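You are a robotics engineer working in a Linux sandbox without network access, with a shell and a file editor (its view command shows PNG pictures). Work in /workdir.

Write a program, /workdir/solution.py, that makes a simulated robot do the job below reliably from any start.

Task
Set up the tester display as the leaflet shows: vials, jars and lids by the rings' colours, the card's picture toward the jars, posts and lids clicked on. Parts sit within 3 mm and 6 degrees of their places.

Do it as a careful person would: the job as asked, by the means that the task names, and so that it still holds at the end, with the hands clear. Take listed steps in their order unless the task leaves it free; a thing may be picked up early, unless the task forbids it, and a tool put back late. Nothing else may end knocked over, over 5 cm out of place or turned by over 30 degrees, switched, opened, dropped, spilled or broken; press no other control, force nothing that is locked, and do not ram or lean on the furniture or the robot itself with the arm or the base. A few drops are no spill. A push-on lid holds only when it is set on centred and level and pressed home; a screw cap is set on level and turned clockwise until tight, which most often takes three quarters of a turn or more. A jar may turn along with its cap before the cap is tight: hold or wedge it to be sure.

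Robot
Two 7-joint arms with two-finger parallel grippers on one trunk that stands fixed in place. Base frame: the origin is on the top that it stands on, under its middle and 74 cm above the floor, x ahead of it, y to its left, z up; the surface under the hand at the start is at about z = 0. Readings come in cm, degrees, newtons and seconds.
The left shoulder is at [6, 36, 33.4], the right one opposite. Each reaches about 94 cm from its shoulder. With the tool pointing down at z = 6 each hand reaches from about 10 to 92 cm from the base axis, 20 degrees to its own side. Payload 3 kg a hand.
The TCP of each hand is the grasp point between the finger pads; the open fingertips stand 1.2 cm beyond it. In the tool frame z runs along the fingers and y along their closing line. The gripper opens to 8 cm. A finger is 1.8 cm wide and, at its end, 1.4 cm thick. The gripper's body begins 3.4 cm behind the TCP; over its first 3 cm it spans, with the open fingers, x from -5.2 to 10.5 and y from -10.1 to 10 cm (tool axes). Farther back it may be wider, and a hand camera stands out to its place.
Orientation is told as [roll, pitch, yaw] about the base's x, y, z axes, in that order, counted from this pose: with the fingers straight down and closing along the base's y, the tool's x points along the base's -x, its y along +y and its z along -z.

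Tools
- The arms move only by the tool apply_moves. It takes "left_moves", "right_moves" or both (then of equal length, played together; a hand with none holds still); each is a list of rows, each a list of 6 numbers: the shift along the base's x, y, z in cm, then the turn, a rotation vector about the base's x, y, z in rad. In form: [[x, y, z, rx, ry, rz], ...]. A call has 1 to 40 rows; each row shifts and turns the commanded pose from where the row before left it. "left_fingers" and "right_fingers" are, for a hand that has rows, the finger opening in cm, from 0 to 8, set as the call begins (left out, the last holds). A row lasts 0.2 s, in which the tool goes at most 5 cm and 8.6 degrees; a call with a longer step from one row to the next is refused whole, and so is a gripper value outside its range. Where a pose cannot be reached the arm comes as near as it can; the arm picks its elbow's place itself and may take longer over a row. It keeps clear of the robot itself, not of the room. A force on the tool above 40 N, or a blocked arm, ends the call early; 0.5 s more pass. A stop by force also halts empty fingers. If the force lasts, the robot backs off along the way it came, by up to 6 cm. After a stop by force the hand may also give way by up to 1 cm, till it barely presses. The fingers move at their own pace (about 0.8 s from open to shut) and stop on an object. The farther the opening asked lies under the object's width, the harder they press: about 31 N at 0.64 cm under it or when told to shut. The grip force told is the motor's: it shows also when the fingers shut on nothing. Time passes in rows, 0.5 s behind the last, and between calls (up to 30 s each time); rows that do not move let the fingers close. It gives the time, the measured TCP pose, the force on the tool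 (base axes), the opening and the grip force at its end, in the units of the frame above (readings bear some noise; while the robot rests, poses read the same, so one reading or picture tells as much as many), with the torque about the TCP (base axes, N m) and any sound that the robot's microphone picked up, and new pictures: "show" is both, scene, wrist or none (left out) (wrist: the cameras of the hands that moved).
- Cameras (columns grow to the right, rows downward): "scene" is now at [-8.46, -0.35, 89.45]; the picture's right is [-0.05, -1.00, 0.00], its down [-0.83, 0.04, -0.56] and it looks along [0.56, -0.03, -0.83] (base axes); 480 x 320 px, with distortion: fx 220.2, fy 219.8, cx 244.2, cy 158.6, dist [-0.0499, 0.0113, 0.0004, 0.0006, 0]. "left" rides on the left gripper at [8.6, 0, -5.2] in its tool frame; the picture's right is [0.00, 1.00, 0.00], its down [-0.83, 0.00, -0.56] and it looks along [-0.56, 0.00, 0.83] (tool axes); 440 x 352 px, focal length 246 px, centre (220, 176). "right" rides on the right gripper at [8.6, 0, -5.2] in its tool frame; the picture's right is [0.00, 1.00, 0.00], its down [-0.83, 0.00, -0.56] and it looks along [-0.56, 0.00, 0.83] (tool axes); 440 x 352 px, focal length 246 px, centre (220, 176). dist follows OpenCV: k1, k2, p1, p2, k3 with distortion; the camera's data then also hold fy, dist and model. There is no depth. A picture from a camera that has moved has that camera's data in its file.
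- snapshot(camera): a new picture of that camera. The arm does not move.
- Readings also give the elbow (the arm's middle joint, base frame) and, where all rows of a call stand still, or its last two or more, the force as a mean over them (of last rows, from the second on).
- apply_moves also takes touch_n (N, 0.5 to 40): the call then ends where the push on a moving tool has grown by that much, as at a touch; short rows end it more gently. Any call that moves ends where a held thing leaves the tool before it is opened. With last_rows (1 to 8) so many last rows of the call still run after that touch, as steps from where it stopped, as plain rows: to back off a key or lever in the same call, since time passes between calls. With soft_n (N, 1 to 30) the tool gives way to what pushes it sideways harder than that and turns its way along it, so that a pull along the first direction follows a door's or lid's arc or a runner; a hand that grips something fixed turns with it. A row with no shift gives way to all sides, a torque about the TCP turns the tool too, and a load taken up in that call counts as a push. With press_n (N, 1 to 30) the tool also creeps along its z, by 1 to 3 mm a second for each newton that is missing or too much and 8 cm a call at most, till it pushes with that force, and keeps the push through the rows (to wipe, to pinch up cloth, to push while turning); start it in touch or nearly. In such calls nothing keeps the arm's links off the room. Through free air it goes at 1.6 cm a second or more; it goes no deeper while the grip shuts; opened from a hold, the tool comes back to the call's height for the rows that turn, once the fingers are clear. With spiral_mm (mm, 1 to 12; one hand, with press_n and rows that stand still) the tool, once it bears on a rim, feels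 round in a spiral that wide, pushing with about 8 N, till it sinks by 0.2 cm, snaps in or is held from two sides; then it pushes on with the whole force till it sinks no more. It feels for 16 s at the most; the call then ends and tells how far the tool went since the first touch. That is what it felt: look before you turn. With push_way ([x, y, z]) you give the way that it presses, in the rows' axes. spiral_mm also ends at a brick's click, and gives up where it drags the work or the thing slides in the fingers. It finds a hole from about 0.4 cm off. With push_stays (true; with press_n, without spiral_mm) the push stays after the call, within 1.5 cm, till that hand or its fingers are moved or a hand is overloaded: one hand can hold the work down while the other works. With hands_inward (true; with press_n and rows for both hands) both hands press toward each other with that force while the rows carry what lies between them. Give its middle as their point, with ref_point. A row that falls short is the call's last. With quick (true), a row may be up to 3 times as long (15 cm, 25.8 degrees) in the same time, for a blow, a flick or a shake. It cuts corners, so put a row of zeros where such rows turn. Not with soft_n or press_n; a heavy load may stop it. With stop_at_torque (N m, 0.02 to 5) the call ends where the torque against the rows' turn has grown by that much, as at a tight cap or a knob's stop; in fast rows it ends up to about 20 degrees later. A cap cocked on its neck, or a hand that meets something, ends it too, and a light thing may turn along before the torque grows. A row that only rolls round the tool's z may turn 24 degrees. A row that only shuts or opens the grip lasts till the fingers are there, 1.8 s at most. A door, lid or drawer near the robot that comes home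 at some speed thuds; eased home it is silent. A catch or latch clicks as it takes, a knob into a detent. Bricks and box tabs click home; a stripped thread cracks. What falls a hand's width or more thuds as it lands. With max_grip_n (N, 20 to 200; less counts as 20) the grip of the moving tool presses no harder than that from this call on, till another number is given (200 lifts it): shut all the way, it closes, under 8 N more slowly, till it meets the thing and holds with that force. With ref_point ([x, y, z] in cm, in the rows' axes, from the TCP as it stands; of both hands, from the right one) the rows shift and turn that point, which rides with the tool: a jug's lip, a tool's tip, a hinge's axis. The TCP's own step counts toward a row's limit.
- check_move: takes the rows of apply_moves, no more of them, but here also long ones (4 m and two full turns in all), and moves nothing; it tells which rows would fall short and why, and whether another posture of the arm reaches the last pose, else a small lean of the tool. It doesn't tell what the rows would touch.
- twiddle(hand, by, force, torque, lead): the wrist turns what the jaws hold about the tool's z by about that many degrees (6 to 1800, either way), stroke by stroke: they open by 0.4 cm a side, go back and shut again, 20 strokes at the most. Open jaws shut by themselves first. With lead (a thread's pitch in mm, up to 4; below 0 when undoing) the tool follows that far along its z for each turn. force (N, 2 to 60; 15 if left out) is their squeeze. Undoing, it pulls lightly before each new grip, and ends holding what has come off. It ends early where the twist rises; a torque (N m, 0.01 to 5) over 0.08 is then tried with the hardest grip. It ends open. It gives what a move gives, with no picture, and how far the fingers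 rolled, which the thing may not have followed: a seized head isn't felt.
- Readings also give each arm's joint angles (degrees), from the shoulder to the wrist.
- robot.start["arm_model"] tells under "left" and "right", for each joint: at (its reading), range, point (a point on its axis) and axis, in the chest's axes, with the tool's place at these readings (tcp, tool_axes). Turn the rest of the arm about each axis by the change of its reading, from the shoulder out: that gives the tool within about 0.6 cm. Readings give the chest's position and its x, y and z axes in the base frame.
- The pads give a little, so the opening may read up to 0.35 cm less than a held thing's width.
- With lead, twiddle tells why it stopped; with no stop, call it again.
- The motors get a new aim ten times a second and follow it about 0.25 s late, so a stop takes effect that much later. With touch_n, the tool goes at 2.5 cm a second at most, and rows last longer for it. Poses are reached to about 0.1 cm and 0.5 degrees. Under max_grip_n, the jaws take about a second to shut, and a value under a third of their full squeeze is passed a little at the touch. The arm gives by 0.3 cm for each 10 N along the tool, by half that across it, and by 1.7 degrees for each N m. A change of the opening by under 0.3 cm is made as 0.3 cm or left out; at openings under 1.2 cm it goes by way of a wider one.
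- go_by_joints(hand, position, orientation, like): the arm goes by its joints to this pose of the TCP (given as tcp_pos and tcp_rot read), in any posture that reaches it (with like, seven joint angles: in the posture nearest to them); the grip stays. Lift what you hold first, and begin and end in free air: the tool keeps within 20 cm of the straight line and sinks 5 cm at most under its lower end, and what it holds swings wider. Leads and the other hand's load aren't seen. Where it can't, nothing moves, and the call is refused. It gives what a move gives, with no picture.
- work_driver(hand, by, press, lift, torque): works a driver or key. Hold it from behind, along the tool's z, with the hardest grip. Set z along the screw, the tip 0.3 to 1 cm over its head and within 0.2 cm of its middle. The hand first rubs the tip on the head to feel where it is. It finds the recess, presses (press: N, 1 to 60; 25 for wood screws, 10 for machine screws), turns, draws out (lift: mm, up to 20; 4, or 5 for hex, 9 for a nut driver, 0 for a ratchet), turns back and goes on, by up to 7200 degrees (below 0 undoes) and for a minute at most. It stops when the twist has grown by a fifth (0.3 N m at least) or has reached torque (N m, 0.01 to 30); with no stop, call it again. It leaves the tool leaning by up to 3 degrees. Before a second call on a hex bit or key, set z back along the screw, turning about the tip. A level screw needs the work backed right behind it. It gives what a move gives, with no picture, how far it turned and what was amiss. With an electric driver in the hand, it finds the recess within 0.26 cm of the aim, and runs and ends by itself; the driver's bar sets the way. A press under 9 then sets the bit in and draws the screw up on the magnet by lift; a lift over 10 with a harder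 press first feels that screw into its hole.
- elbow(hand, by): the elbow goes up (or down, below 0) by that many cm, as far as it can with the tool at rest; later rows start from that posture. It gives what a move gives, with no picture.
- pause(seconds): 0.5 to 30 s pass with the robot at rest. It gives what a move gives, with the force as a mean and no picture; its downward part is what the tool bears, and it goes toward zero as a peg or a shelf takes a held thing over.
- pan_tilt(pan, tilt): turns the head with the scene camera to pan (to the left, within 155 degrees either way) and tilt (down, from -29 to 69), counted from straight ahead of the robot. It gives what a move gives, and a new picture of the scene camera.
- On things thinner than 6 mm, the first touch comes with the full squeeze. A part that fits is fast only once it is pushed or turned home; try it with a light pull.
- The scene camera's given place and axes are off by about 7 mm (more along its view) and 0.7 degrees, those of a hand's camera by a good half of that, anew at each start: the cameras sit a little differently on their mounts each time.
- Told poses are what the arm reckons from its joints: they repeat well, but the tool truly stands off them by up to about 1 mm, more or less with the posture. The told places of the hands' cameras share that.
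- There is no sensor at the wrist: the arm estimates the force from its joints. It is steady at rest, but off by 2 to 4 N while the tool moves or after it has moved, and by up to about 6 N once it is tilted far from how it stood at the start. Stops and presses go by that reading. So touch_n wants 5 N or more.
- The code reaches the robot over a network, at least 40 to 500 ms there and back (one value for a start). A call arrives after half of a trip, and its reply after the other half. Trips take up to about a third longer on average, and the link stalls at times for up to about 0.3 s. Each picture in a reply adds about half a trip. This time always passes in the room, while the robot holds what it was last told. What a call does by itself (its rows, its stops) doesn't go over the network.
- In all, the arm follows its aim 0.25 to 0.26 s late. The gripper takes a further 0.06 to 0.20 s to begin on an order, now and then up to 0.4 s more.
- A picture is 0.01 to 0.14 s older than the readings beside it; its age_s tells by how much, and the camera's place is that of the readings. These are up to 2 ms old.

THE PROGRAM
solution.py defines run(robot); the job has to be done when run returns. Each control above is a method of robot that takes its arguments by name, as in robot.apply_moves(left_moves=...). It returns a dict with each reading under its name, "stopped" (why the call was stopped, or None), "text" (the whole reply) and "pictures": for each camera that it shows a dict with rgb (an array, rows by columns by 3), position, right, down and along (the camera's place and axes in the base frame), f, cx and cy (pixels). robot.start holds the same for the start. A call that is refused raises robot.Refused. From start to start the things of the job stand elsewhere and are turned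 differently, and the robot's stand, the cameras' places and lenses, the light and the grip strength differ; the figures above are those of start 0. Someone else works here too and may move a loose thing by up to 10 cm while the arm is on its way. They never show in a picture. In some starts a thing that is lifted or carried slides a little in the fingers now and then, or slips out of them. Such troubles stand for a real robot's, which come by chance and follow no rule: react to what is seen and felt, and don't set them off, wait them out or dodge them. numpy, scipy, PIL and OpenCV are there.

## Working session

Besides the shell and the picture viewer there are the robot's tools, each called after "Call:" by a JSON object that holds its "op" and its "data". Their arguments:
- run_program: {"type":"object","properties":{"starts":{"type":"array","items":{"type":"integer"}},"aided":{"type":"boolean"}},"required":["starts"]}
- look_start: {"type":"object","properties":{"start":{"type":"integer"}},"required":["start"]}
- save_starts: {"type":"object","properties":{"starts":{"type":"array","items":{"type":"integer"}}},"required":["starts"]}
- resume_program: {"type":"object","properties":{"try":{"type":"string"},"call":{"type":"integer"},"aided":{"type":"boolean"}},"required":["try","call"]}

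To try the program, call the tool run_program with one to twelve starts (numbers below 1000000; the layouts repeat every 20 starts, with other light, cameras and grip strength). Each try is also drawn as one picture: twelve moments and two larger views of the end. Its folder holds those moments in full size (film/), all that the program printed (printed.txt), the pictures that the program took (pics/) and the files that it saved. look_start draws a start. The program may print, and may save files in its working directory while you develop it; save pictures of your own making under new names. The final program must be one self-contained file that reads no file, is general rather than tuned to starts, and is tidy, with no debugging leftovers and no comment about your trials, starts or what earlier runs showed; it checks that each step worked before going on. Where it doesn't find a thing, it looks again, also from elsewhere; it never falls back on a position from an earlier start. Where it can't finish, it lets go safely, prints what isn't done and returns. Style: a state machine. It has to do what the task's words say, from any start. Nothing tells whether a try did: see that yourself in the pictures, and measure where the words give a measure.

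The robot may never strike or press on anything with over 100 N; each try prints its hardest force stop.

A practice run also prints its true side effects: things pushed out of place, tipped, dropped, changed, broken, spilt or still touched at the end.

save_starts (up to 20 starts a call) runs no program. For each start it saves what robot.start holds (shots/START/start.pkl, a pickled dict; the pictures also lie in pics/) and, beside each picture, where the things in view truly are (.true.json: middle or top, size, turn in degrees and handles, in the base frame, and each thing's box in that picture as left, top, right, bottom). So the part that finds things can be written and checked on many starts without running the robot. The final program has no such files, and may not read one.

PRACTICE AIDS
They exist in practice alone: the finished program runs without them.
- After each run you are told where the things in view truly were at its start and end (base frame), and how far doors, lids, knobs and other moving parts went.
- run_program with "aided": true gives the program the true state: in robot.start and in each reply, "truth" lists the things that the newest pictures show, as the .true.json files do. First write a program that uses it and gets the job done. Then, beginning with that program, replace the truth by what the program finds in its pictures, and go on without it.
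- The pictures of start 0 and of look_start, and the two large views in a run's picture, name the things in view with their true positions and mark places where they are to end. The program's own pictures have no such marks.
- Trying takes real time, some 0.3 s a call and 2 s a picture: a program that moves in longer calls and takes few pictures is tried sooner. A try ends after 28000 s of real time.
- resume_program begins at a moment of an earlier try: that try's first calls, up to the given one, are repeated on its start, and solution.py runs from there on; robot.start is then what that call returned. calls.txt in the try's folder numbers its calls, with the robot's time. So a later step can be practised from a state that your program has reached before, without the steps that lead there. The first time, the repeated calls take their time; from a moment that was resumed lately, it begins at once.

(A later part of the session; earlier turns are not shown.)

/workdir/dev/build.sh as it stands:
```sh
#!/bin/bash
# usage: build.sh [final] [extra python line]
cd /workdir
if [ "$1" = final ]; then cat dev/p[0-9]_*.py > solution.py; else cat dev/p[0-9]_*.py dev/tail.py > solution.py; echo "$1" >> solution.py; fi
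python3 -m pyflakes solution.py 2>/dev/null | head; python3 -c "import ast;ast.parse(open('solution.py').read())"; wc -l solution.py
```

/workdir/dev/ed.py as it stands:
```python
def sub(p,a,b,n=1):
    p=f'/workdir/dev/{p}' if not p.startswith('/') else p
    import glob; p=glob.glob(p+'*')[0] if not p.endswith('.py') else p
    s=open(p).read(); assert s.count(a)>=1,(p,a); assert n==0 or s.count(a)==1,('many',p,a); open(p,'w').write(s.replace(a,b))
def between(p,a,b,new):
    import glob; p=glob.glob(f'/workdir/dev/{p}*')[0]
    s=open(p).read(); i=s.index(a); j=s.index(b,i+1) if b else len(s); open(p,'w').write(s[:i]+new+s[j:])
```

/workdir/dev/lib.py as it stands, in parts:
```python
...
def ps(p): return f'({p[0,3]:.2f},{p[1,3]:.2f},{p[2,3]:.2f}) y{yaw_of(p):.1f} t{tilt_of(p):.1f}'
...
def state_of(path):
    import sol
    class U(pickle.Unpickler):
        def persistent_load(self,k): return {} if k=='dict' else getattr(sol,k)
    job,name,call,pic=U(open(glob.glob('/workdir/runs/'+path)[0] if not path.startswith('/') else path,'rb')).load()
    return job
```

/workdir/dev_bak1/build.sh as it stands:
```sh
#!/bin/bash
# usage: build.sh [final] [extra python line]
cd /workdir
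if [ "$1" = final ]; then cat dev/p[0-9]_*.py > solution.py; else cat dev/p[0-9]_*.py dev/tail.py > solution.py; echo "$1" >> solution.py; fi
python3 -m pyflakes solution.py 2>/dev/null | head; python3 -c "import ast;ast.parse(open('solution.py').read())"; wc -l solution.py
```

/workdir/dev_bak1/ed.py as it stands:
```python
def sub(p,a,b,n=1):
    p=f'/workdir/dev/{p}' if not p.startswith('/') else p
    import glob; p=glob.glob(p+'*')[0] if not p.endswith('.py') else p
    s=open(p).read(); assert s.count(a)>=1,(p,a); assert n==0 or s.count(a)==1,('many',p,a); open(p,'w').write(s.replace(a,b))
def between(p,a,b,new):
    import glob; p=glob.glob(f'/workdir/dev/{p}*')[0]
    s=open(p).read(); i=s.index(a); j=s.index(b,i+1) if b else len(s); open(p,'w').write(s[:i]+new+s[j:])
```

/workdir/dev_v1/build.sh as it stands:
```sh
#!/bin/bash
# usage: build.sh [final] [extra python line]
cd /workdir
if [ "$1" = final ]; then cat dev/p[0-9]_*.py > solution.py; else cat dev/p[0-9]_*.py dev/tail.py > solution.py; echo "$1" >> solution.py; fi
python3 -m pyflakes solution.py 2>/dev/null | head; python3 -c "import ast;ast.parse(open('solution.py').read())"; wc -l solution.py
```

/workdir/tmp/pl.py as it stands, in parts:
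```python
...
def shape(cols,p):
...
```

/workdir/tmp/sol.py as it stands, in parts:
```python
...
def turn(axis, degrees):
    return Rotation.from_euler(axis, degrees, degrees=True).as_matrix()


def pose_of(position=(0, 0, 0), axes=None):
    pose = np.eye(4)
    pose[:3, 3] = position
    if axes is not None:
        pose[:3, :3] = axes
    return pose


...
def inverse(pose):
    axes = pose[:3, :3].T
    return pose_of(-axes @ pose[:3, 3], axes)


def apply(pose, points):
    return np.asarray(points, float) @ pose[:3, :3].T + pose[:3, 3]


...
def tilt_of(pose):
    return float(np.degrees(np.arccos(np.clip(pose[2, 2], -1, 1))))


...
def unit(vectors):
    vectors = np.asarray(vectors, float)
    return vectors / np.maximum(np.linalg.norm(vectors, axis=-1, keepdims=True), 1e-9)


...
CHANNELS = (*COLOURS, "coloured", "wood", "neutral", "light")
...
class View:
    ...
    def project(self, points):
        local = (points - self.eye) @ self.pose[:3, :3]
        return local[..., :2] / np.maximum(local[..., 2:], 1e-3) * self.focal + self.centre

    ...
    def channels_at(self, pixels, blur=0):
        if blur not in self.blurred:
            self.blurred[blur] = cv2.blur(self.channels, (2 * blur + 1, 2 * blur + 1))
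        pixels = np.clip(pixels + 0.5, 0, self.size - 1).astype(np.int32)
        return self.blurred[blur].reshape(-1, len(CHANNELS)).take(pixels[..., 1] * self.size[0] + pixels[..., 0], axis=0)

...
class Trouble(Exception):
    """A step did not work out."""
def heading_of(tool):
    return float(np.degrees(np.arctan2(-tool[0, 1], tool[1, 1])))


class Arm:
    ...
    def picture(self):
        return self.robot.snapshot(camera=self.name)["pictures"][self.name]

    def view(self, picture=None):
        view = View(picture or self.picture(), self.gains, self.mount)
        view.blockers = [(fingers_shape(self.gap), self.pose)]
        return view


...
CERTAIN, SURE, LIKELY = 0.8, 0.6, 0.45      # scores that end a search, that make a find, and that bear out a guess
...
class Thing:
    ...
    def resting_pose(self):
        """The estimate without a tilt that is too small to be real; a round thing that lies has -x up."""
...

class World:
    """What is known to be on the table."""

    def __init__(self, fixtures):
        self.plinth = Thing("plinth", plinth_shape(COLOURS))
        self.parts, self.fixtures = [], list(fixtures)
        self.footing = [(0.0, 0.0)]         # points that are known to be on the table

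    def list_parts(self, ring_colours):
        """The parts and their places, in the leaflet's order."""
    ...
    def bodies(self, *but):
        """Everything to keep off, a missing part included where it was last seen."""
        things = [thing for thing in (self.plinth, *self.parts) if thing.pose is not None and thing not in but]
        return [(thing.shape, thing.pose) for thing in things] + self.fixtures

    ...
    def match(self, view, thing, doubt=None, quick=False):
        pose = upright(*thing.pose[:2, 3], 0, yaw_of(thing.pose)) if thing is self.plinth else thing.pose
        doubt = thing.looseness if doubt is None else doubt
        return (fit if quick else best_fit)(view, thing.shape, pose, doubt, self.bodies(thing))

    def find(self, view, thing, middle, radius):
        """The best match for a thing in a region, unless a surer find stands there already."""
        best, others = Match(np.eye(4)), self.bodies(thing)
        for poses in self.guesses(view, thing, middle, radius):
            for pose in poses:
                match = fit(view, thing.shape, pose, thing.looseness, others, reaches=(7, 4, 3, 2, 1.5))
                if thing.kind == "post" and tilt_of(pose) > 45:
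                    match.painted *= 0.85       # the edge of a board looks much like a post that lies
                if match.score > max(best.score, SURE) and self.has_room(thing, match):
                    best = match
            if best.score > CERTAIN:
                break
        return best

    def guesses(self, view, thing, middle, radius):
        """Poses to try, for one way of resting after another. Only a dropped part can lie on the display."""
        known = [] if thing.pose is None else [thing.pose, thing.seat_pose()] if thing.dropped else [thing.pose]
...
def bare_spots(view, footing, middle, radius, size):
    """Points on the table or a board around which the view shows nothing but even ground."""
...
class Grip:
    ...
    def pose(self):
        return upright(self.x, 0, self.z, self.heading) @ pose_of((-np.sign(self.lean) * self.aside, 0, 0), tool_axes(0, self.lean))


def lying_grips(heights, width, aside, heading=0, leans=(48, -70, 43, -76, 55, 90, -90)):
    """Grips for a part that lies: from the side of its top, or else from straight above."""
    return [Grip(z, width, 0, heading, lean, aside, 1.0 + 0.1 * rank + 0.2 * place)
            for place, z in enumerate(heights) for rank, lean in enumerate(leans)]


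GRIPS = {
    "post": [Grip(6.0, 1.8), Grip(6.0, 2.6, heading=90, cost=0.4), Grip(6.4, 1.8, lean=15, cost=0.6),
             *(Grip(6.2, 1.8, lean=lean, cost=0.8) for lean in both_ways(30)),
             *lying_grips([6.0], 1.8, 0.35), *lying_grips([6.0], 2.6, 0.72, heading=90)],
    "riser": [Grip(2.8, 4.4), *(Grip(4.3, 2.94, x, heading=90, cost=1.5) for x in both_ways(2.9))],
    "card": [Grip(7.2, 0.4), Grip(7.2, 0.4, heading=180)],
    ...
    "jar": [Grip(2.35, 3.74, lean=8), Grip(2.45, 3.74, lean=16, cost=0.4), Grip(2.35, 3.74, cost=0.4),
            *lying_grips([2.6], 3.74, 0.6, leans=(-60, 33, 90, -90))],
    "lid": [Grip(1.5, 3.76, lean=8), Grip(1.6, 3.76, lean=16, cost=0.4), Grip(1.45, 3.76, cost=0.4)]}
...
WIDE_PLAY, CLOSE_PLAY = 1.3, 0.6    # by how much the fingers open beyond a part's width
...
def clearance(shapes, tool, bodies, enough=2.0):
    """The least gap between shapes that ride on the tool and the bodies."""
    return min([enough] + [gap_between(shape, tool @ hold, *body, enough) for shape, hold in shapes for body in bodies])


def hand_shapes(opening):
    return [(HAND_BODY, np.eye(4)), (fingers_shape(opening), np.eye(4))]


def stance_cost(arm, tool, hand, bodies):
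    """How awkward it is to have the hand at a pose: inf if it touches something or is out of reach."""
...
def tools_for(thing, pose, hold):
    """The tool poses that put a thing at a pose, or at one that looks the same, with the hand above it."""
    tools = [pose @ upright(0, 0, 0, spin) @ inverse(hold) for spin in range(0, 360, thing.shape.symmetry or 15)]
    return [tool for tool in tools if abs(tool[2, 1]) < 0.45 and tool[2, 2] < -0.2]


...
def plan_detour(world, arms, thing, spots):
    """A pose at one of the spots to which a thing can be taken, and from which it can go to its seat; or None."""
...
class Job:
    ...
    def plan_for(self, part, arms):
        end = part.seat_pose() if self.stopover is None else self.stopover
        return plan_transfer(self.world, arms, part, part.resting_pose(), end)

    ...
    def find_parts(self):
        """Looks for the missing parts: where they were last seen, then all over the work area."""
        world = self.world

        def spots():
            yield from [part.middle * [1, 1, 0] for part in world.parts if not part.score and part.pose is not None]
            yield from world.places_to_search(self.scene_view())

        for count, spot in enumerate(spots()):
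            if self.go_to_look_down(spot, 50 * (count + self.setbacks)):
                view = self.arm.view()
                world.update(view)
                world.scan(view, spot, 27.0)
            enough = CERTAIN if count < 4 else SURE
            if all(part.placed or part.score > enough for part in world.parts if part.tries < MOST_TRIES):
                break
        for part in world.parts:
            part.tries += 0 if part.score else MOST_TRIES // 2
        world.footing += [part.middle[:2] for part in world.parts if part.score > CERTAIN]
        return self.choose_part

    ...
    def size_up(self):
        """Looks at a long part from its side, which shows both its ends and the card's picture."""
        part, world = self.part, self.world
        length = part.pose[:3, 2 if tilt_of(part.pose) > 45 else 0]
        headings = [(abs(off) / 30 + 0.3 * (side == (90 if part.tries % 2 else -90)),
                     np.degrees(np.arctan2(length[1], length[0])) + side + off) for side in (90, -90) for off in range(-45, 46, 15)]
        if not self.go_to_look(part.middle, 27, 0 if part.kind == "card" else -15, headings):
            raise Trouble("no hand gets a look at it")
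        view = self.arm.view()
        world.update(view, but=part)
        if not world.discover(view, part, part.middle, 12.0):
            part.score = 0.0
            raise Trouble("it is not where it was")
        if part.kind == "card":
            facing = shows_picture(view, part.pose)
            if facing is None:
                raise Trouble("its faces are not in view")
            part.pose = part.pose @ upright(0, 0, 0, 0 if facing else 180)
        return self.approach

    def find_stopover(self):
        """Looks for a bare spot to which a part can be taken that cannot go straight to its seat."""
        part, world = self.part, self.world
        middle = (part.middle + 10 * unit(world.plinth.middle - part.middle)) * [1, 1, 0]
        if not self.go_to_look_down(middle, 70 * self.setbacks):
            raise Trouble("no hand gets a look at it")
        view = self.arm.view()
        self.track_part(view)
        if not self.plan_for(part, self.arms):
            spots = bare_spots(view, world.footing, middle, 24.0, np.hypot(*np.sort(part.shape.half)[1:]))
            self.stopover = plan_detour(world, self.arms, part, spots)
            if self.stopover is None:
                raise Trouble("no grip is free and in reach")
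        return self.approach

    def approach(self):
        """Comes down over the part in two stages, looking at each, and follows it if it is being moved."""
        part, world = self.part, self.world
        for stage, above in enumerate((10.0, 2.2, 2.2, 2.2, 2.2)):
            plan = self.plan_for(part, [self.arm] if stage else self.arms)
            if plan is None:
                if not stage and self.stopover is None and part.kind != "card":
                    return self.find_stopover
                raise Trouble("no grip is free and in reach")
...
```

```bash
cd /workdir/dev; cat > /workdir/tmp/edit.py <<'EOF'
from ed import *
sub('p5', '''                if thing.kind == "post" and tilt_of(pose) > 45:
                    match.painted *= 0.85       # the edge of a board looks much like a post that lies
''', '''                if thing.dropped and (15 < tilt_of(match.pose) < 75 or apply(match.pose, thing.shape.skin)[:, 2].min() > 2.0):
                    match.painted *= 0.85       # it is less likely to lean, or to lie on top of something
''')
sub('p5', '''            if best.score > CERTAIN:
                break
        return best
''', '''            if best.score > CERTAIN:
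                break
        if thing.kind == "post" and tilt_of(best.pose) > 45 and slot_at_foot(view, best.pose, thing.pose):
            best.pose = best.pose @ pose_of(2 * thing.shape.middle, turn("y", 180))
        return best
''')
sub('p5', '''class World:
''', '''def slot_at_foot(view, pose, before):
    """Whether a lying post is the other way round: by its dark slot, or else by its pose before."""
    toward = unit(apply(inverse(pose), view.eye) - (0, 0, 4))
    y, z = np.meshgrid(np.linspace(-0.5, 0.5, 11), (6.7, 7.1, 7.5, 1.3, 0.9, 0.5))
    side = apply(pose, np.stack([0 * y + 1.3 * np.sign(toward[0]), y, z], axis=-1))
    top, foot = view.channels_at(view.project(side))[..., CHANNELS.index("light")].min(axis=1).reshape(2, 3).mean(axis=1)
    if abs(toward[0]) > 0.35 and abs(top - foot) > 0.2:
        return foot < top
    return before is not None and pose[:3, 2] @ before[:3, 2] < 0


class World:
''')
sub('p7', "enough = CERTAIN if count < 4 else SURE", "enough = CERTAIN if count < 4 and not self.part else SURE")
sub('p7', '''27, 0 if part.kind == "card" else -15, headings)''', '''27, {"riser": -15, "card": 0, "post": 8}[part.kind], headings)''')
sub('p7', '''which shows both its ends and the card's picture."""''', '''which shows both its ends, the card's picture and the post's slot."""''')
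sub('p6', 'leans=(-60, 33, 90, -90))]', 'leans=(-60, 33, 90, -90, 120, -120))]')
between('p7', '''        if not self.plan_for(part, self.arms):
            spots = bare_spots''', '''    def approach(self):''', '''        if self.plan_for(part, self.arms):
            return self.approach
        beside = [other for other in world.parts if other.score and other.colour and not other.placed and other is not part
                  and np.linalg.norm(other.middle - part.middle) < part.shape.radius + 4.5]
        for thing in [part, *sorted(beside, key=lambda other: np.linalg.norm(other.middle - part.middle))]:
            spots = bare_spots(view, world.footing, middle, 24.0, np.hypot(*np.sort(thing.shape.half)[1:]))
            spots = [spot for spot in spots if thing is part or np.linalg.norm(spot - part.middle) > 12]
            self.stopover = plan_detour(world, self.arms, thing, spots)
            if self.stopover is not None:
                self.part = thing
                return self.approach
        raise Trouble("no grip is free and in reach")

''')
sub('p7', '''"""Looks for a bare spot to which a part can be taken that cannot go straight to its seat."""''', '''"""Looks for a bare spot for a part that cannot go straight to its seat, or for a loose one in its way."""''')
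EOF
PYTHONPATH=. python3 /workdir/tmp/edit.py; grep -n "def tilt_of" -A3 p1_geom.py; cat > d12.py <<'EOF'
from lib import *
import sol
for run,name in (('025_start26','purple jar'),('025_start30','pink jar')):
    f=sorted(glob.glob(f'/workdir/runs/{run}/state_*.pkl'))[-2]
    job=state_of(f.split('runs/')[1]); job=job[0] if isinstance(job,tuple) else job
    w=job.world; part=[p for p in w.parts if str(p)==name][0]
    rest=part.resting_pose(); print(name, ps(rest), part.middle)
    part.shunned=()
    for g in GRIPS['jar']:
        for tool in tools_for(part,rest,inverse(g.pose)):
            for arm in job.arms[:1]:
                hand=hand_shapes(g.width+CLOSE_PLAY)
                print(g.lean, round(heading_of(tool)), tool[:3,3], round(tool[2,1],2), round(stance_cost(arm,tool,hand,w.bodies(part)),2), round(clearance(hand,tool,w.bodies(part)),2), [round(apply(tool, s.skin)[:, 2].min(),2) for s,_ in hand]) if abs(tool[2,1])<.05 else None
EOF
python3 d12.py
```

```text
73:def tilt_of(pose):
74-    return float(np.degrees(np.arccos(np.clip(pose[2, 2], -1, 1))))
75-
76-
purple jar (49.70,28.35,3.85) y37.6 t128.4 [48.74 27.61  2.87]
-60 38 [47.79 26.88  2.7 ] 0.0 inf -0.42 [np.float64(-6.16), np.float64(1.42)]
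90 -142 [47.79 26.88  2.7 ] 0.0 inf -0.51 [np.float64(2.74), np.float64(1.2)]
-90 38 [47.79 26.88  2.7 ] 0.0 inf -0.51 [np.float64(-0.95), np.float64(1.2)]
120 -142 [47.79 26.88  2.7 ] 0.0 inf -0.51 [np.float64(5.96), np.float64(1.39)]
-120 38 [47.79 26.88  2.7 ] 0.0 inf -0.51 [np.float64(5.23), np.float64(1.39)]
pink jar (58.09,14.77,2.09) y98.7 t90.3 [58.32 13.24  2.07]
16 -81 [58.46 12.35  2.08] 0.0 inf -4.17 [np.float64(-3.74), np.float64(0.89)]
-60 99 [58.48 12.2   2.68] 0.0 inf -2.16 [np.float64(0.66), np.float64(1.19)]
33 -81 [58.48 12.2   2.68] 0.0 inf -3.4 [np.float64(0.53), np.float64(1.27)]
90 -81 [58.48 12.2   2.68] 0.0 inf -2.1 [np.float64(6.27), np.float64(1.47)]
-90 99 [58.48 12.2   2.68] 0.0 inf -2.1 [np.float64(6.27), np.float64(1.47)]
120 -81 [58.48 12.2   2.68] 0.0 inf 0.78 [np.float64(0.77), np.float64(1.19)]
-120 99 [58.48 12.2   2.68] 0.0 1.69 0.24 [np.float64(3.72), np.float64(1.19)]
```

```bash
cd /workdir/dev; python3 - <<'EOF'
from ed import *
sub('p6', '''            *lying_grips([2.6], 3.74, 0.6, leans=(-60, 33, 90, -90, 120, -120))],''', '''            *lying_grips([2.6], 3.74, 0.6, leans=(-60, 33)), *lying_grips([1.4], 3.74, 0.6, leans=(90, -90, 120, -120))],''')
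EOF
./build.sh "_STOP = lambda job, name: job.setbacks > 12 or (name == 'size_up' and job.part.kind == 'riser'); _DROPS = {'post': (1, 6)}"
```

```text
2068 solution.py
```

Call:
{"op": "run_program", "data": {"starts": [27,26,21,23]}}

```text
start 27: the program ran to its end; ended at 682 s after 328 calls; force stops 0; side effects: none; picture: runs/026_start27/film.png
truly, at the start (base frame, cm): display plinth middle [52.7, 0.0, 1.3], turned -167.0 degrees; display riser middle [42.6, -34.5, 2.6], turned -84.0 degrees; header card middle [36.2, -32.5, 4.8], turned 90.0 degrees; pink serum vial middle [53.8, -28.5, 3.8], turned 37.0 degrees; pink cream jar middle [68.5, 16.4, 1.6], turned 53.0 degrees; teal serum vial middle [67.5, -35.6, 3.2], turned 11.0 degrees; teal cream jar middle [59.0, 27.7, 2.2], turned 90.0 degrees; orange serum vial middle [58.5, -26.4, 3.8], turned -74.0 degrees; orange cream jar middle [52.0, 20.5, 2.2], turned 90.0 degrees; purple serum vial middle [54.5, -34.7, 3.8], turned -103.0 degrees; purple cream jar middle [50.0, 28.2, 2.2], turned 39.0 degrees; card post middle [41.0, 35.5, 4.6], turned 90.0 degrees; card post middle [52.0, 35.5, 4.6], turned 90.0 degrees; pink jar lid middle [38.0, 27.7, 1.3], turned 90.0 degrees; teal jar lid middle [38.0, 20.5, 1.3], turned 90.0 degrees; orange jar lid middle [43.7, 27.8, 1.3], turned -13.0 degrees
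truly, at the end (base frame, cm): display plinth middle [52.8, 0.1, 1.3], turned -167.0 degrees; display riser middle [42.6, -34.5, 2.6], turned -84.0 degrees; header card middle [36.2, -32.5, 4.8], turned 90.0 degrees; pink serum vial middle [53.8, -28.5, 3.8], turned 37.0 degrees; pink cream jar middle [68.5, 16.4, 1.6], turned 53.0 degrees; teal serum vial middle [67.5, -35.6, 3.2], turned 11.0 degrees; teal cream jar middle [59.0, 27.7, 2.2], turned 90.0 degrees; orange serum vial middle [58.5, -26.4, 3.8], turned -74.0 degrees; orange cream jar middle [52.0, 20.5, 2.2], turned 90.0 degrees; purple serum vial middle [54.5, -34.7, 3.8], turned -103.0 degrees; purple cream jar middle [50.0, 28.2, 2.2], turned 39.0 degrees; card post middle [40.8, 21.0, 1.9], turned 24.0 degrees; card post middle [61.2, -5.2, 5.4], turned -166.0 degrees; pink jar lid middle [46.6, 33.3, 1.3], turned -150.0 degrees; teal jar lid middle [33.9, 0.6, 0.7], turned 155.0 degrees; orange jar lid middle [59.2, 20.8, 1.3], turned 2.0 degrees
carry (post): practice drop
carry (post): practice drop
approach (post): it is not where it was
post: set
find_stopover (post): no grip is free and in reach
find_stopover (post): no grip is free and in reach
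find_stopover (post): no grip is free and in reach
find_stopover (post): no grip is free and in reach
find_stopover (post): no grip is free and in reach
find_stopover (post): no grip is free and in reach
find_stopover (post): no grip is free and in reach
Not done: post, riser, card, pink vial, teal vial, orange vial, purple vial, pink jar, teal jar, orange jar, purple jar, pink lid, teal lid, orange lid, purple lid
calls 328 pics 65 sim 682s real 596s

start 26: the program ran to its end; ended at 261 s after 145 calls; force stops 0; side effects: none; picture: runs/026_start26/film.png
truly, at the start (base frame, cm): display plinth middle [55.5, 8.9, 1.3], turned 166.0 degrees; display riser middle [46.5, -22.5, 2.6], turned 90.0 degrees; header card middle [36.2, -22.5, 4.8], turned 90.0 degrees; pink serum vial middle [54.1, -20.8, 3.8], turned -142.0 degrees; pink cream jar middle [58.8, 30.9, 2.2], turned -173.0 degrees; teal serum vial middle [62.1, -27.1, 3.8], turned 103.0 degrees; teal cream jar middle [68.4, 35.5, 1.6], turned 37.0 degrees; orange serum vial middle [54.4, -12.6, 3.8], turned -8.0 degrees; orange cream jar middle [52.7, 31.2, 2.2], turned 93.0 degrees; purple serum vial middle [58.0, -25.3, 3.8], turned 90.0 degrees; purple cream jar middle [52.4, 38.4, 2.2], turned 93.0 degrees; card post middle [40.9, 45.6, 4.6], turned 93.0 degrees; card post middle [51.9, 46.2, 4.6], turned 93.0 degrees; pink jar lid middle [38.4, 37.6, 1.3], turned 93.0 degrees; teal jar lid middle [38.8, 30.4, 1.3], turned 93.0 degrees; orange jar lid middle [45.4, 38.0, 1.3], turned 93.0 degrees
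truly, at the end (base frame, cm): display plinth middle [55.5, 8.9, 1.3], turned 166.0 degrees; display riser middle [46.5, -22.5, 2.6], turned 90.0 degrees; header card middle [36.2, -22.5, 4.8], turned 90.0 degrees; pink serum vial middle [54.1, -20.8, 3.8], turned -142.0 degrees; pink cream jar middle [58.8, 30.9, 2.2], turned -173.0 degrees; teal serum vial middle [62.1, -27.1, 3.8], turned 103.0 degrees; teal cream jar middle [68.4, 35.5, 1.6], turned 37.0 degrees; orange serum vial middle [54.4, -12.6, 3.8], turned -8.0 degrees; orange cream jar middle [52.7, 31.2, 2.2], turned 93.0 degrees; purple serum vial middle [58.0, -25.3, 3.8], turned 90.0 degrees; purple cream jar middle [52.4, 38.4, 2.2], turned 93.0 degrees; card post middle [47.0, 3.7, 5.4], turned 166.0 degrees; pink jar lid middle [38.4, 37.6, 1.3], turned 93.0 degrees; teal jar lid middle [38.8, 30.4, 1.3], turned 93.0 degrees; orange jar lid middle [45.4, 38.0, 1.3], turned 93.0 degrees; purple jar lid middle [45.8, 30.8, 1.3], turned 93.0 degrees
carry (post): practice drop
post: set
carry (post): practice drop
post: set
stopped early
calls 145 pics 32 sim 260s real 251s

start 21: the program ran to its end; ended at 352 s after 168 calls; force stops 0; side effects: none; picture: runs/026_start21/film.png
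truly, at the start (base frame, cm): display plinth middle [53.6, -4.3, 1.3], turned 157.0 degrees; display riser middle [47.6, -29.9, 2.6], turned 122.0 degrees; header card middle [36.2, -32.5, 4.8], turned 90.0 degrees; pink serum vial middle [58.0, -29.7, 3.8], turned 90.0 degrees; pink cream jar middle [59.0, 20.5, 2.2], turned 90.0 degrees; teal serum vial middle [66.0, -40.9, 3.2], turned -92.0 degrees; teal cream jar middle [67.0, 18.6, 1.6], turned 165.0 degrees; orange serum vial middle [66.5, -23.7, 3.2], turned 60.0 degrees; orange cream jar middle [52.0, 20.5, 2.2], turned 90.0 degrees; purple serum vial middle [67.0, -35.9, 3.2], turned 108.0 degrees; purple cream jar middle [52.0, 27.7, 2.2], turned 90.0 degrees; card post middle [41.0, 35.5, 4.6], turned 90.0 degrees; card post middle [52.0, 35.5, 4.6], turned 90.0 degrees; pink jar lid middle [38.0, 27.7, 1.3], turned 90.0 degrees; teal jar lid middle [38.0, 20.5, 1.3], turned 90.0 degrees; orange jar lid middle [44.0, 25.9, 1.3], turned -104.0 degrees
truly, at the end (base frame, cm): display plinth middle [53.7, -4.3, 1.3], turned 157.0 degrees; display riser middle [47.6, -29.9, 2.6], turned 122.0 degrees; header card middle [36.2, -32.5, 4.8], turned 90.0 degrees; pink serum vial middle [58.0, -29.7, 3.8], turned 90.0 degrees; pink cream jar middle [59.0, 20.5, 2.2], turned 90.0 degrees; teal serum vial middle [66.0, -40.9, 3.2], turned -92.0 degrees; teal cream jar middle [67.0, 18.6, 1.6], turned 165.0 degrees; orange serum vial middle [66.5, -23.7, 3.2], turned 60.0 degrees; orange cream jar middle [52.0, 20.5, 2.2], turned 90.0 degrees; purple serum vial middle [67.0, -35.9, 3.2], turned 108.0 degrees; purple cream jar middle [52.0, 27.7, 2.2], turned 90.0 degrees; card post middle [44.4, -8.1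, 5.4], turned -24.0 degrees; card post middle [57.3, -13.6, 5.4], turned 157.0 degrees; pink jar lid middle [38.0, 27.7, 1.3], turned 90.0 degrees; teal jar lid middle [38.0, 20.5, 1.3], turned 90.0 degrees; orange jar lid middle [44.0, 25.9, 1.3], turned -104.0 degrees
carry (post): practice drop
post: set
carry (post): practice drop
post: set
stopped early
calls 168 pics 38 sim 352s real 322s

start 23: the program ran to its end; ended at 304 s after 151 calls; force stops 0; side effects: none; picture: runs/026_start23/film.png
truly, at the start (base frame, cm): display plinth middle [54.0, -6.2, 1.3], turned 177.0 degrees; display riser middle [49.1, -42.2, 2.6], turned 21.0 degrees; header card middle [35.8, -35.0, 4.8], turned 89.0 degrees; pink serum vial middle [65.7, -32.9, 3.2], turned 168.0 degrees; pink cream jar middle [58.8, 13.0, 2.2], turned 125.0 degrees; teal serum vial middle [67.4, -48.5, 3.2], turned 119.0 degrees; teal cream jar middle [67.2, 25.3, 1.6], turned -176.0 degrees; orange serum vial middle [54.2, -29.6, 3.8], turned 10.0 degrees; orange cream jar middle [51.4, 13.3, 2.2], turned -147.0 degrees; purple serum vial middle [66.1, -42.4, 3.2], turned -77.0 degrees; purple cream jar middle [52.0, 22.7, 2.2], turned 90.0 degrees; card post middle [41.0, 30.5, 4.6], turned 90.0 degrees; card post middle [52.0, 30.5, 4.6], turned 90.0 degrees; pink jar lid middle [38.0, 22.7, 1.3], turned 90.0 degrees; teal jar lid middle [38.0, 15.5, 1.3], turned 90.0 degrees; orange jar lid middle [45.0, 22.7, 1.3], turned 90.0 degrees
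truly, at the end (base frame, cm): display plinth middle [53.8, -6.0, 1.3], turned 176.0 degrees; display riser middle [49.1, -42.2, 2.6], turned 21.0 degrees; header card middle [35.8, -35.0, 4.8], turned 89.0 degrees; pink serum vial middle [65.7, -32.9, 3.2], turned 168.0 degrees; pink cream jar middle [58.8, 13.0, 2.2], turned 125.0 degrees; teal serum vial middle [67.4, -48.5, 3.2], turned 119.0 degrees; teal cream jar middle [67.2, 25.3, 1.6], turned -176.0 degrees; orange serum vial middle [54.2, -29.6, 3.8], turned 10.0 degrees; orange cream jar middle [51.4, 13.3, 2.2], turned -147.0 degrees; purple serum vial middle [66.1, -42.4, 3.2], turned -77.0 degrees; purple cream jar middle [52.0, 22.7, 2.2], turned 90.0 degrees; card post middle [46.3, -12.6, 5.4], turned 177.0 degrees; card post middle [60.3, -13.5, 5.4], turned -4.0 degrees; pink jar lid middle [38.0, 22.7, 1.3], turned 90.0 degrees; teal jar lid middle [38.0, 15.5, 1.3], turned 90.0 degrees; orange jar lid middle [45.0, 22.7, 1.3], turned 90.0 degrees
carry (post): practice drop
post: set
carry (post): practice drop
post: set
stopped early
calls 151 pics 32 sim 303s real 302s
```

```bash
cd /workdir/dev; ls; cat build.sh; cat tail.py; wc -l p[0-9]_*.py; ls /workdir/runs | tail -30
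```

```text
build.sh
col.py
d1.py
d10.py
d11.py
d12.py
d2.py
d3.py
d4.py
d5.py
d6.py
d7.py
d8.py
d9.py
e1.py
e2.py
e3.py
e4.py
e5.py
e6.py
ed.py
ins.py
lg.sh
lib.py
meas0.py
meas1.py
meas2.py
mont.py
moved.py
p1_geom.py
p2_parts.py
p3_vision.py
p4_arm.py
p5_world.py
p6_plan.py
p7_job.py
sim_plan.py
t1.py
t2.py
t_box.py
t_card.py
t_feat.py
t_fit.py
t_lying.py
t_parts.py
t_post.py
t_riser.py
t_riser2.py
t_scene.py
tail.py
tune.py
xlib.py
#!/bin/bash
# usage: build.sh [final] [extra python line]
cd /workdir
if [ "$1" = final ]; then cat dev/p[0-9]_*.py > solution.py; else cat dev/p[0-9]_*.py dev/tail.py > solution.py; echo "$1" >> solution.py; fi
python3 -m pyflakes solution.py 2>/dev/null | head; python3 -c "import ast;ast.parse(open('solution.py').read())"; wc -l solution.py


# ---- development instrumentation (not part of the final program)
import pickle as _pickle, time as _time, os as _os, traceback as _tb, sys as _sys
np.set_printoptions(precision=2, suppress=True, linewidth=220)
_LOG = open('log.txt', 'w'); _T0 = _time.time(); _REC = []; _PIC = [0]; _CALL = [0]; _SIMT = [0.0]
def _log(*a):
    print(f'[{_CALL[0]:3d} {_SIMT[0]:5.0f}s r{_time.time()-_T0:4.0f}]', *a, file=_LOG, flush=True)
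def _ps(p):
    return f'({p[0,3]:.2f},{p[1,3]:.2f},{p[2,3]:.2f}) y{yaw_of(p):.1f} t{tilt_of(p):.1f}'
class _Proxy:
    def __init__(s, r): s._r = r; s.start = r.start; s.Refused = r.Refused
    def __getattr__(s, name):
        f = getattr(s._r, name)
        def call(**k):
            rep = f(**k); _CALL[0] += 1
            if rep.get('t') is not None: _SIMT[0] = rep['t']
            h = k.get('hand') or ('left' if 'left_moves' in k else 'right' if 'right_moves' in k else None)
            if h:
                o = {a: b for a, b in k.items() if 'moves' not in a and a not in ('hand', 'position', 'orientation', 'like')}
                n = len(k.get(h + '_moves', []))
                _log('   ', name[:5], h[0], n, o or '', rep[h+'_tcp_pos'], rep[h+'_tcp_rot'], 'F', rep[h+'_wrist_force'], 'g', rep[h+'_finger_gap'], 'J', [round(a) for a in rep[h+'_joint angles']], 'ez', rep[h+'_elbow'][2],
                     'STOP ' + str(rep['stopped']) if rep['stopped'] else '', 'HEARD ' + str(rep['heard']) if rep.get('heard') else '')
                if 'out of reach' in rep['text'] or 'spiral_mm' in k: _log('      TEXT', rep['text'][-400:].replace('\n', ' | '))
            for c, p in (rep.get('pictures') or {}).items():
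                _PIC[0] += 1; p['n'] = _PIC[0]; _log('    pic', _PIC[0], c)
            return rep
        return call
_view_init = View.__init__
def _vi(self, picture, gains, mount=None):
    _view_init(self, picture, gains, mount); self.n = picture.get('n'); self.gains = gains; self.mount = mount
View.__init__ = _vi
def _wrap(cls, name, after):
    f = getattr(cls, name)
    def g(self, *a, **k):
        r = f(self, *a, **k); after(self, r, *a, **k); return r
    g.__name__ = name; setattr(cls, name, g)
_JOB = [None]
def _rec(kind, view, thing, m):
    j = _JOB[0]
    _REC.append(dict(kind=kind, n=view.n, cam=j.arm.name if j.arm else None, gains=view.gains, mount=view.mount, thing=str(thing), pose=m.pose, q=m.quality, v=m.in_view, tool=j.arm.pose if j.arm else None, gap=j.arm.gap if j.arm else None, state=j.state_name,
                     target=thing is j.part, others=[(str(t), t.pose) for t in (j.world.plinth, *j.world.parts) if t.score and t is not thing]))
def _am(self, m, view, thing, *a, **k):
    _rec('match', view, thing, m)
    if thing is _JOB[0].part or thing.placed or thing is self.plinth or (m.in_view >= .4 and m.quality < .55):
        _log('  match', view.n, thing, f'q{m.quality:.2f} v{m.in_view:.2f}', _ps(m.pose), 'd', twist_between(thing.pose, m.pose)[:3])
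_wrap(World, 'match', _am)
def _af(self, m, view, thing, *a, **k):
    _rec('find', view, thing, m); _log('  find', view.n, thing, f'q{m.quality:.2f} v{m.in_view:.2f}', _ps(m.pose) if m.score else '')
_wrap(World, 'find', _af)
def _ao(self, r, m):
    j = _JOB[0]
    if j.arm and j.arm.held is self:
        f = np.kron(np.eye(2), j.arm.pose[:3, :3].T); sc = np.array([1, 1, 1, 57.3, 57.3, 57.3]); p0 = j.arm.pose @ j.arm.hold
        _log('  held', self, f'q{m.quality:.2f} v{m.in_view:.2f}', 'meas', f @ twist_between(p0, m.pose) * sc, 'sd', np.sqrt(np.diag(f @ m.covariance @ f.T)) * sc, 'used', f @ twist_between(p0, self.pose) * sc)
        class V: n = _PIC[0]; gains = j.arm.gains; mount = j.arm.mount
        _rec('held', V, self, m)
_wrap(Thing, 'observe', _ao)
_play = Arm.play
def _pl(self, rows, fingers=None, **o):
    aim = self.aim
    for row in rows: aim = nudged(aim, np.array(row))
    rep = _play(self, rows, fingers, **o)
    if not rep['stopped'] and 'press_n' not in o: _ERR.append((_CALL[0], self.name, _JOB[0].state_name, twist_between(aim, self.pose)))
    return rep
Arm.play = _pl; _ERR = []
_calibrate = calibrate
def calibrate(views, matches):
    mount, pose = _calibrate(views, matches)
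    _log('  calib', mount[:3, 3], np.degrees(Rotation.from_matrix(mount[:3, :3]).as_rotvec()), _ps(pose), [round(m.quality, 2) for m in matches], views[0].gains)
    for v, m in zip(views, matches): _log('     res', twist_between(m.pose, v.pose @ inverse(v.told @ mount) @ pose) * [1, 1, 1, 57.3, 57.3, 57.3])
    return mount, pose
_plan_transfer = plan_transfer
def plan_transfer(world, arms, thing, *a, **k):
    t = _time.time(); p = _plan_transfer(world, arms, thing, *a, **k)
    _log('  plan', thing, _ps(thing.pose), p and (p.arm.name, tuple(vars(p.grip).values()), round(heading_of(p.pick)), round(heading_of(p.place)), round(p.cost, 2)), f'{_time.time()-t:.1f}s')
    return p
_plan_detour = plan_detour
def plan_detour(world, arms, thing, spots):
    t = _time.time(); p = _plan_detour(world, arms, thing, spots)
    _log('  detour', thing, len(spots), 'spots', p is not None and _ps(p), f'{_time.time()-t:.1f}s'); return p
_STATES = [n for n in 'survey_table calibrate_cameras find_parts choose_part size_up approach grasp carry align insert press release verify recover put_back inspect_display finish set_aside find_stopover'.split() if hasattr(Job, n)]
class _Stop(BaseException): pass
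def _state(name):
    f = getattr(Job, name)
    def g(self):
        self.state_name = name
        extra = f'h{self.part.pose[2,3]-self.part.seat_pose()[2,3]:.2f} off {(self.part.pose[:2,3]-self.part.seat_pose()[:2,3])}' if name in ('press', 'release', 'verify') or (name == 'recover' and self.arm and self.arm.held) else ''
        _log('==', name, self.part, extra)
        if name in ('choose_part', 'recover', 'carry', 'find_parts'):
            r = self.robot; self.robot = None
            for a in self.arms: a.robot = None
            _save(self, name)
            self.robot = r
            for a in self.arms: a.robot = r
        if _STOP(self, name): raise _Stop()
        try: return f(self)
        except Trouble as e:
            _log('!! TROUBLE', name, self.part, e); raise
    g.__name__ = name; setattr(Job, name, g)
class _P(_pickle.Pickler):
    def persistent_id(self, o):
        if isinstance(o, type) and o.__name__ in globals() and globals()[o.__name__] is o: return o.__name__
        if isinstance(o, dict) and o and isinstance(next(iter(o.values())), Outline): return 'dict'
class _U(_pickle.Unpickler):
    def persistent_load(self, k): return {} if k == 'dict' else globals()[k]
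def _save(job, name):
    if name != 'carry':
        with open(f'state_{_CALL[0]:04d}.pkl', 'wb') as f: _P(f).dump((job, name, _CALL[0], _PIC[0]))
for _n in _STATES: _state(_n)
_DROPS = {}; _RNG = np.random.default_rng()
_cross = Job.cross_to
def _ct(self, goal):
    if self.state_name == 'carry' and self.part.kind in _DROPS and not getattr(self.part, 'forced', False):
        self.part.forced = True; arm = self.arm
        height = plan_route(arm, goal, self.world.bodies(arm.held))
        path = arm.line(arm.aim, raised(arm.aim, height), 3.0) + arm.line(raised(arm.aim, height), raised(goal, height), 3.0)[1:]
        rows = [twist_between(*p) for p in zip(path, path[1:])]
        k = min(len(rows) - 1, int(_RNG.integers(*_DROPS[self.part.kind])))
        if k: arm.play(rows[:k])
        arm.play(rows[k:k + 3], fingers=arm.gap + 1.0); arm.set_fingers(0)
        _log('FORCED DROP', self.part, k, len(rows))
        raise Trouble('practice drop')
    return _cross(self, goal)
Job.cross_to = _ct
_STOP = lambda job, name: False
_RESUME = None
def run(robot):
    r = _Proxy(robot)
    try:
        if _RESUME:
            job, name, _CALL[0], _ = _U(open(_RESUME, 'rb')).load(); job.robot = r
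            for a in job.arms: a.robot = r
            for t in job.world.parts:
                mk = globals()[t.kind + '_shape']; t.shape = mk(t.colour) if t.colour else mk()
            job.world.plinth.shape = plinth_shape([p.colour for p in job.world.parts if p.kind == 'jar'])
            job.world.fixtures[:3] = [(s, p) for s, (_, p) in zip((SHOULDER, SHOULDER, NECK), job.world.fixtures)]
            job.survey_table = getattr(job, name)
        else:
            job = Job(r)
        _JOB[0] = job; job.run()
    except _Stop: print('stopped early')
    except Exception: _tb.print_exc(file=_LOG); _tb.print_exc(file=_sys.stdout)
    finally:
        j = _JOB[0]
        if j and j.world:
            for t in (j.world.plinth, *j.world.parts): _log('END', t, t.placed, round(t.score, 2), t.pose is not None and (t.middle, _ps(t.pose)))
        _pickle.dump(_REC, open('rec.pkl', 'wb')); _pickle.dump(_ERR, open('err.pkl', 'wb')); _LOG.flush()
        print(f'calls {_CALL[0]} pics {_PIC[0]} sim {_SIMT[0]:.0f}s real {_time.time()-_T0:.0f}s')
  251 p1_geom.py
   94 p2_parts.py
  365 p3_vision.py
  193 p4_arm.py
  324 p5_world.py
  194 p6_plan.py
  497 p7_job.py
 1918 total
017_start12
017_start13
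017_start14
017_start15
017_start19
017_start20
017_start24
017_start38
018_start38
019_start38
020_start15
020_start19
020_start21
020_start23
020_start36
020_start38
021_start38
021_start58
022_start38
023_start25
023_start78
024_start38
025_start26
025_start27
025_start28
025_start30
026_start21
026_start23
026_start26
026_start27
```

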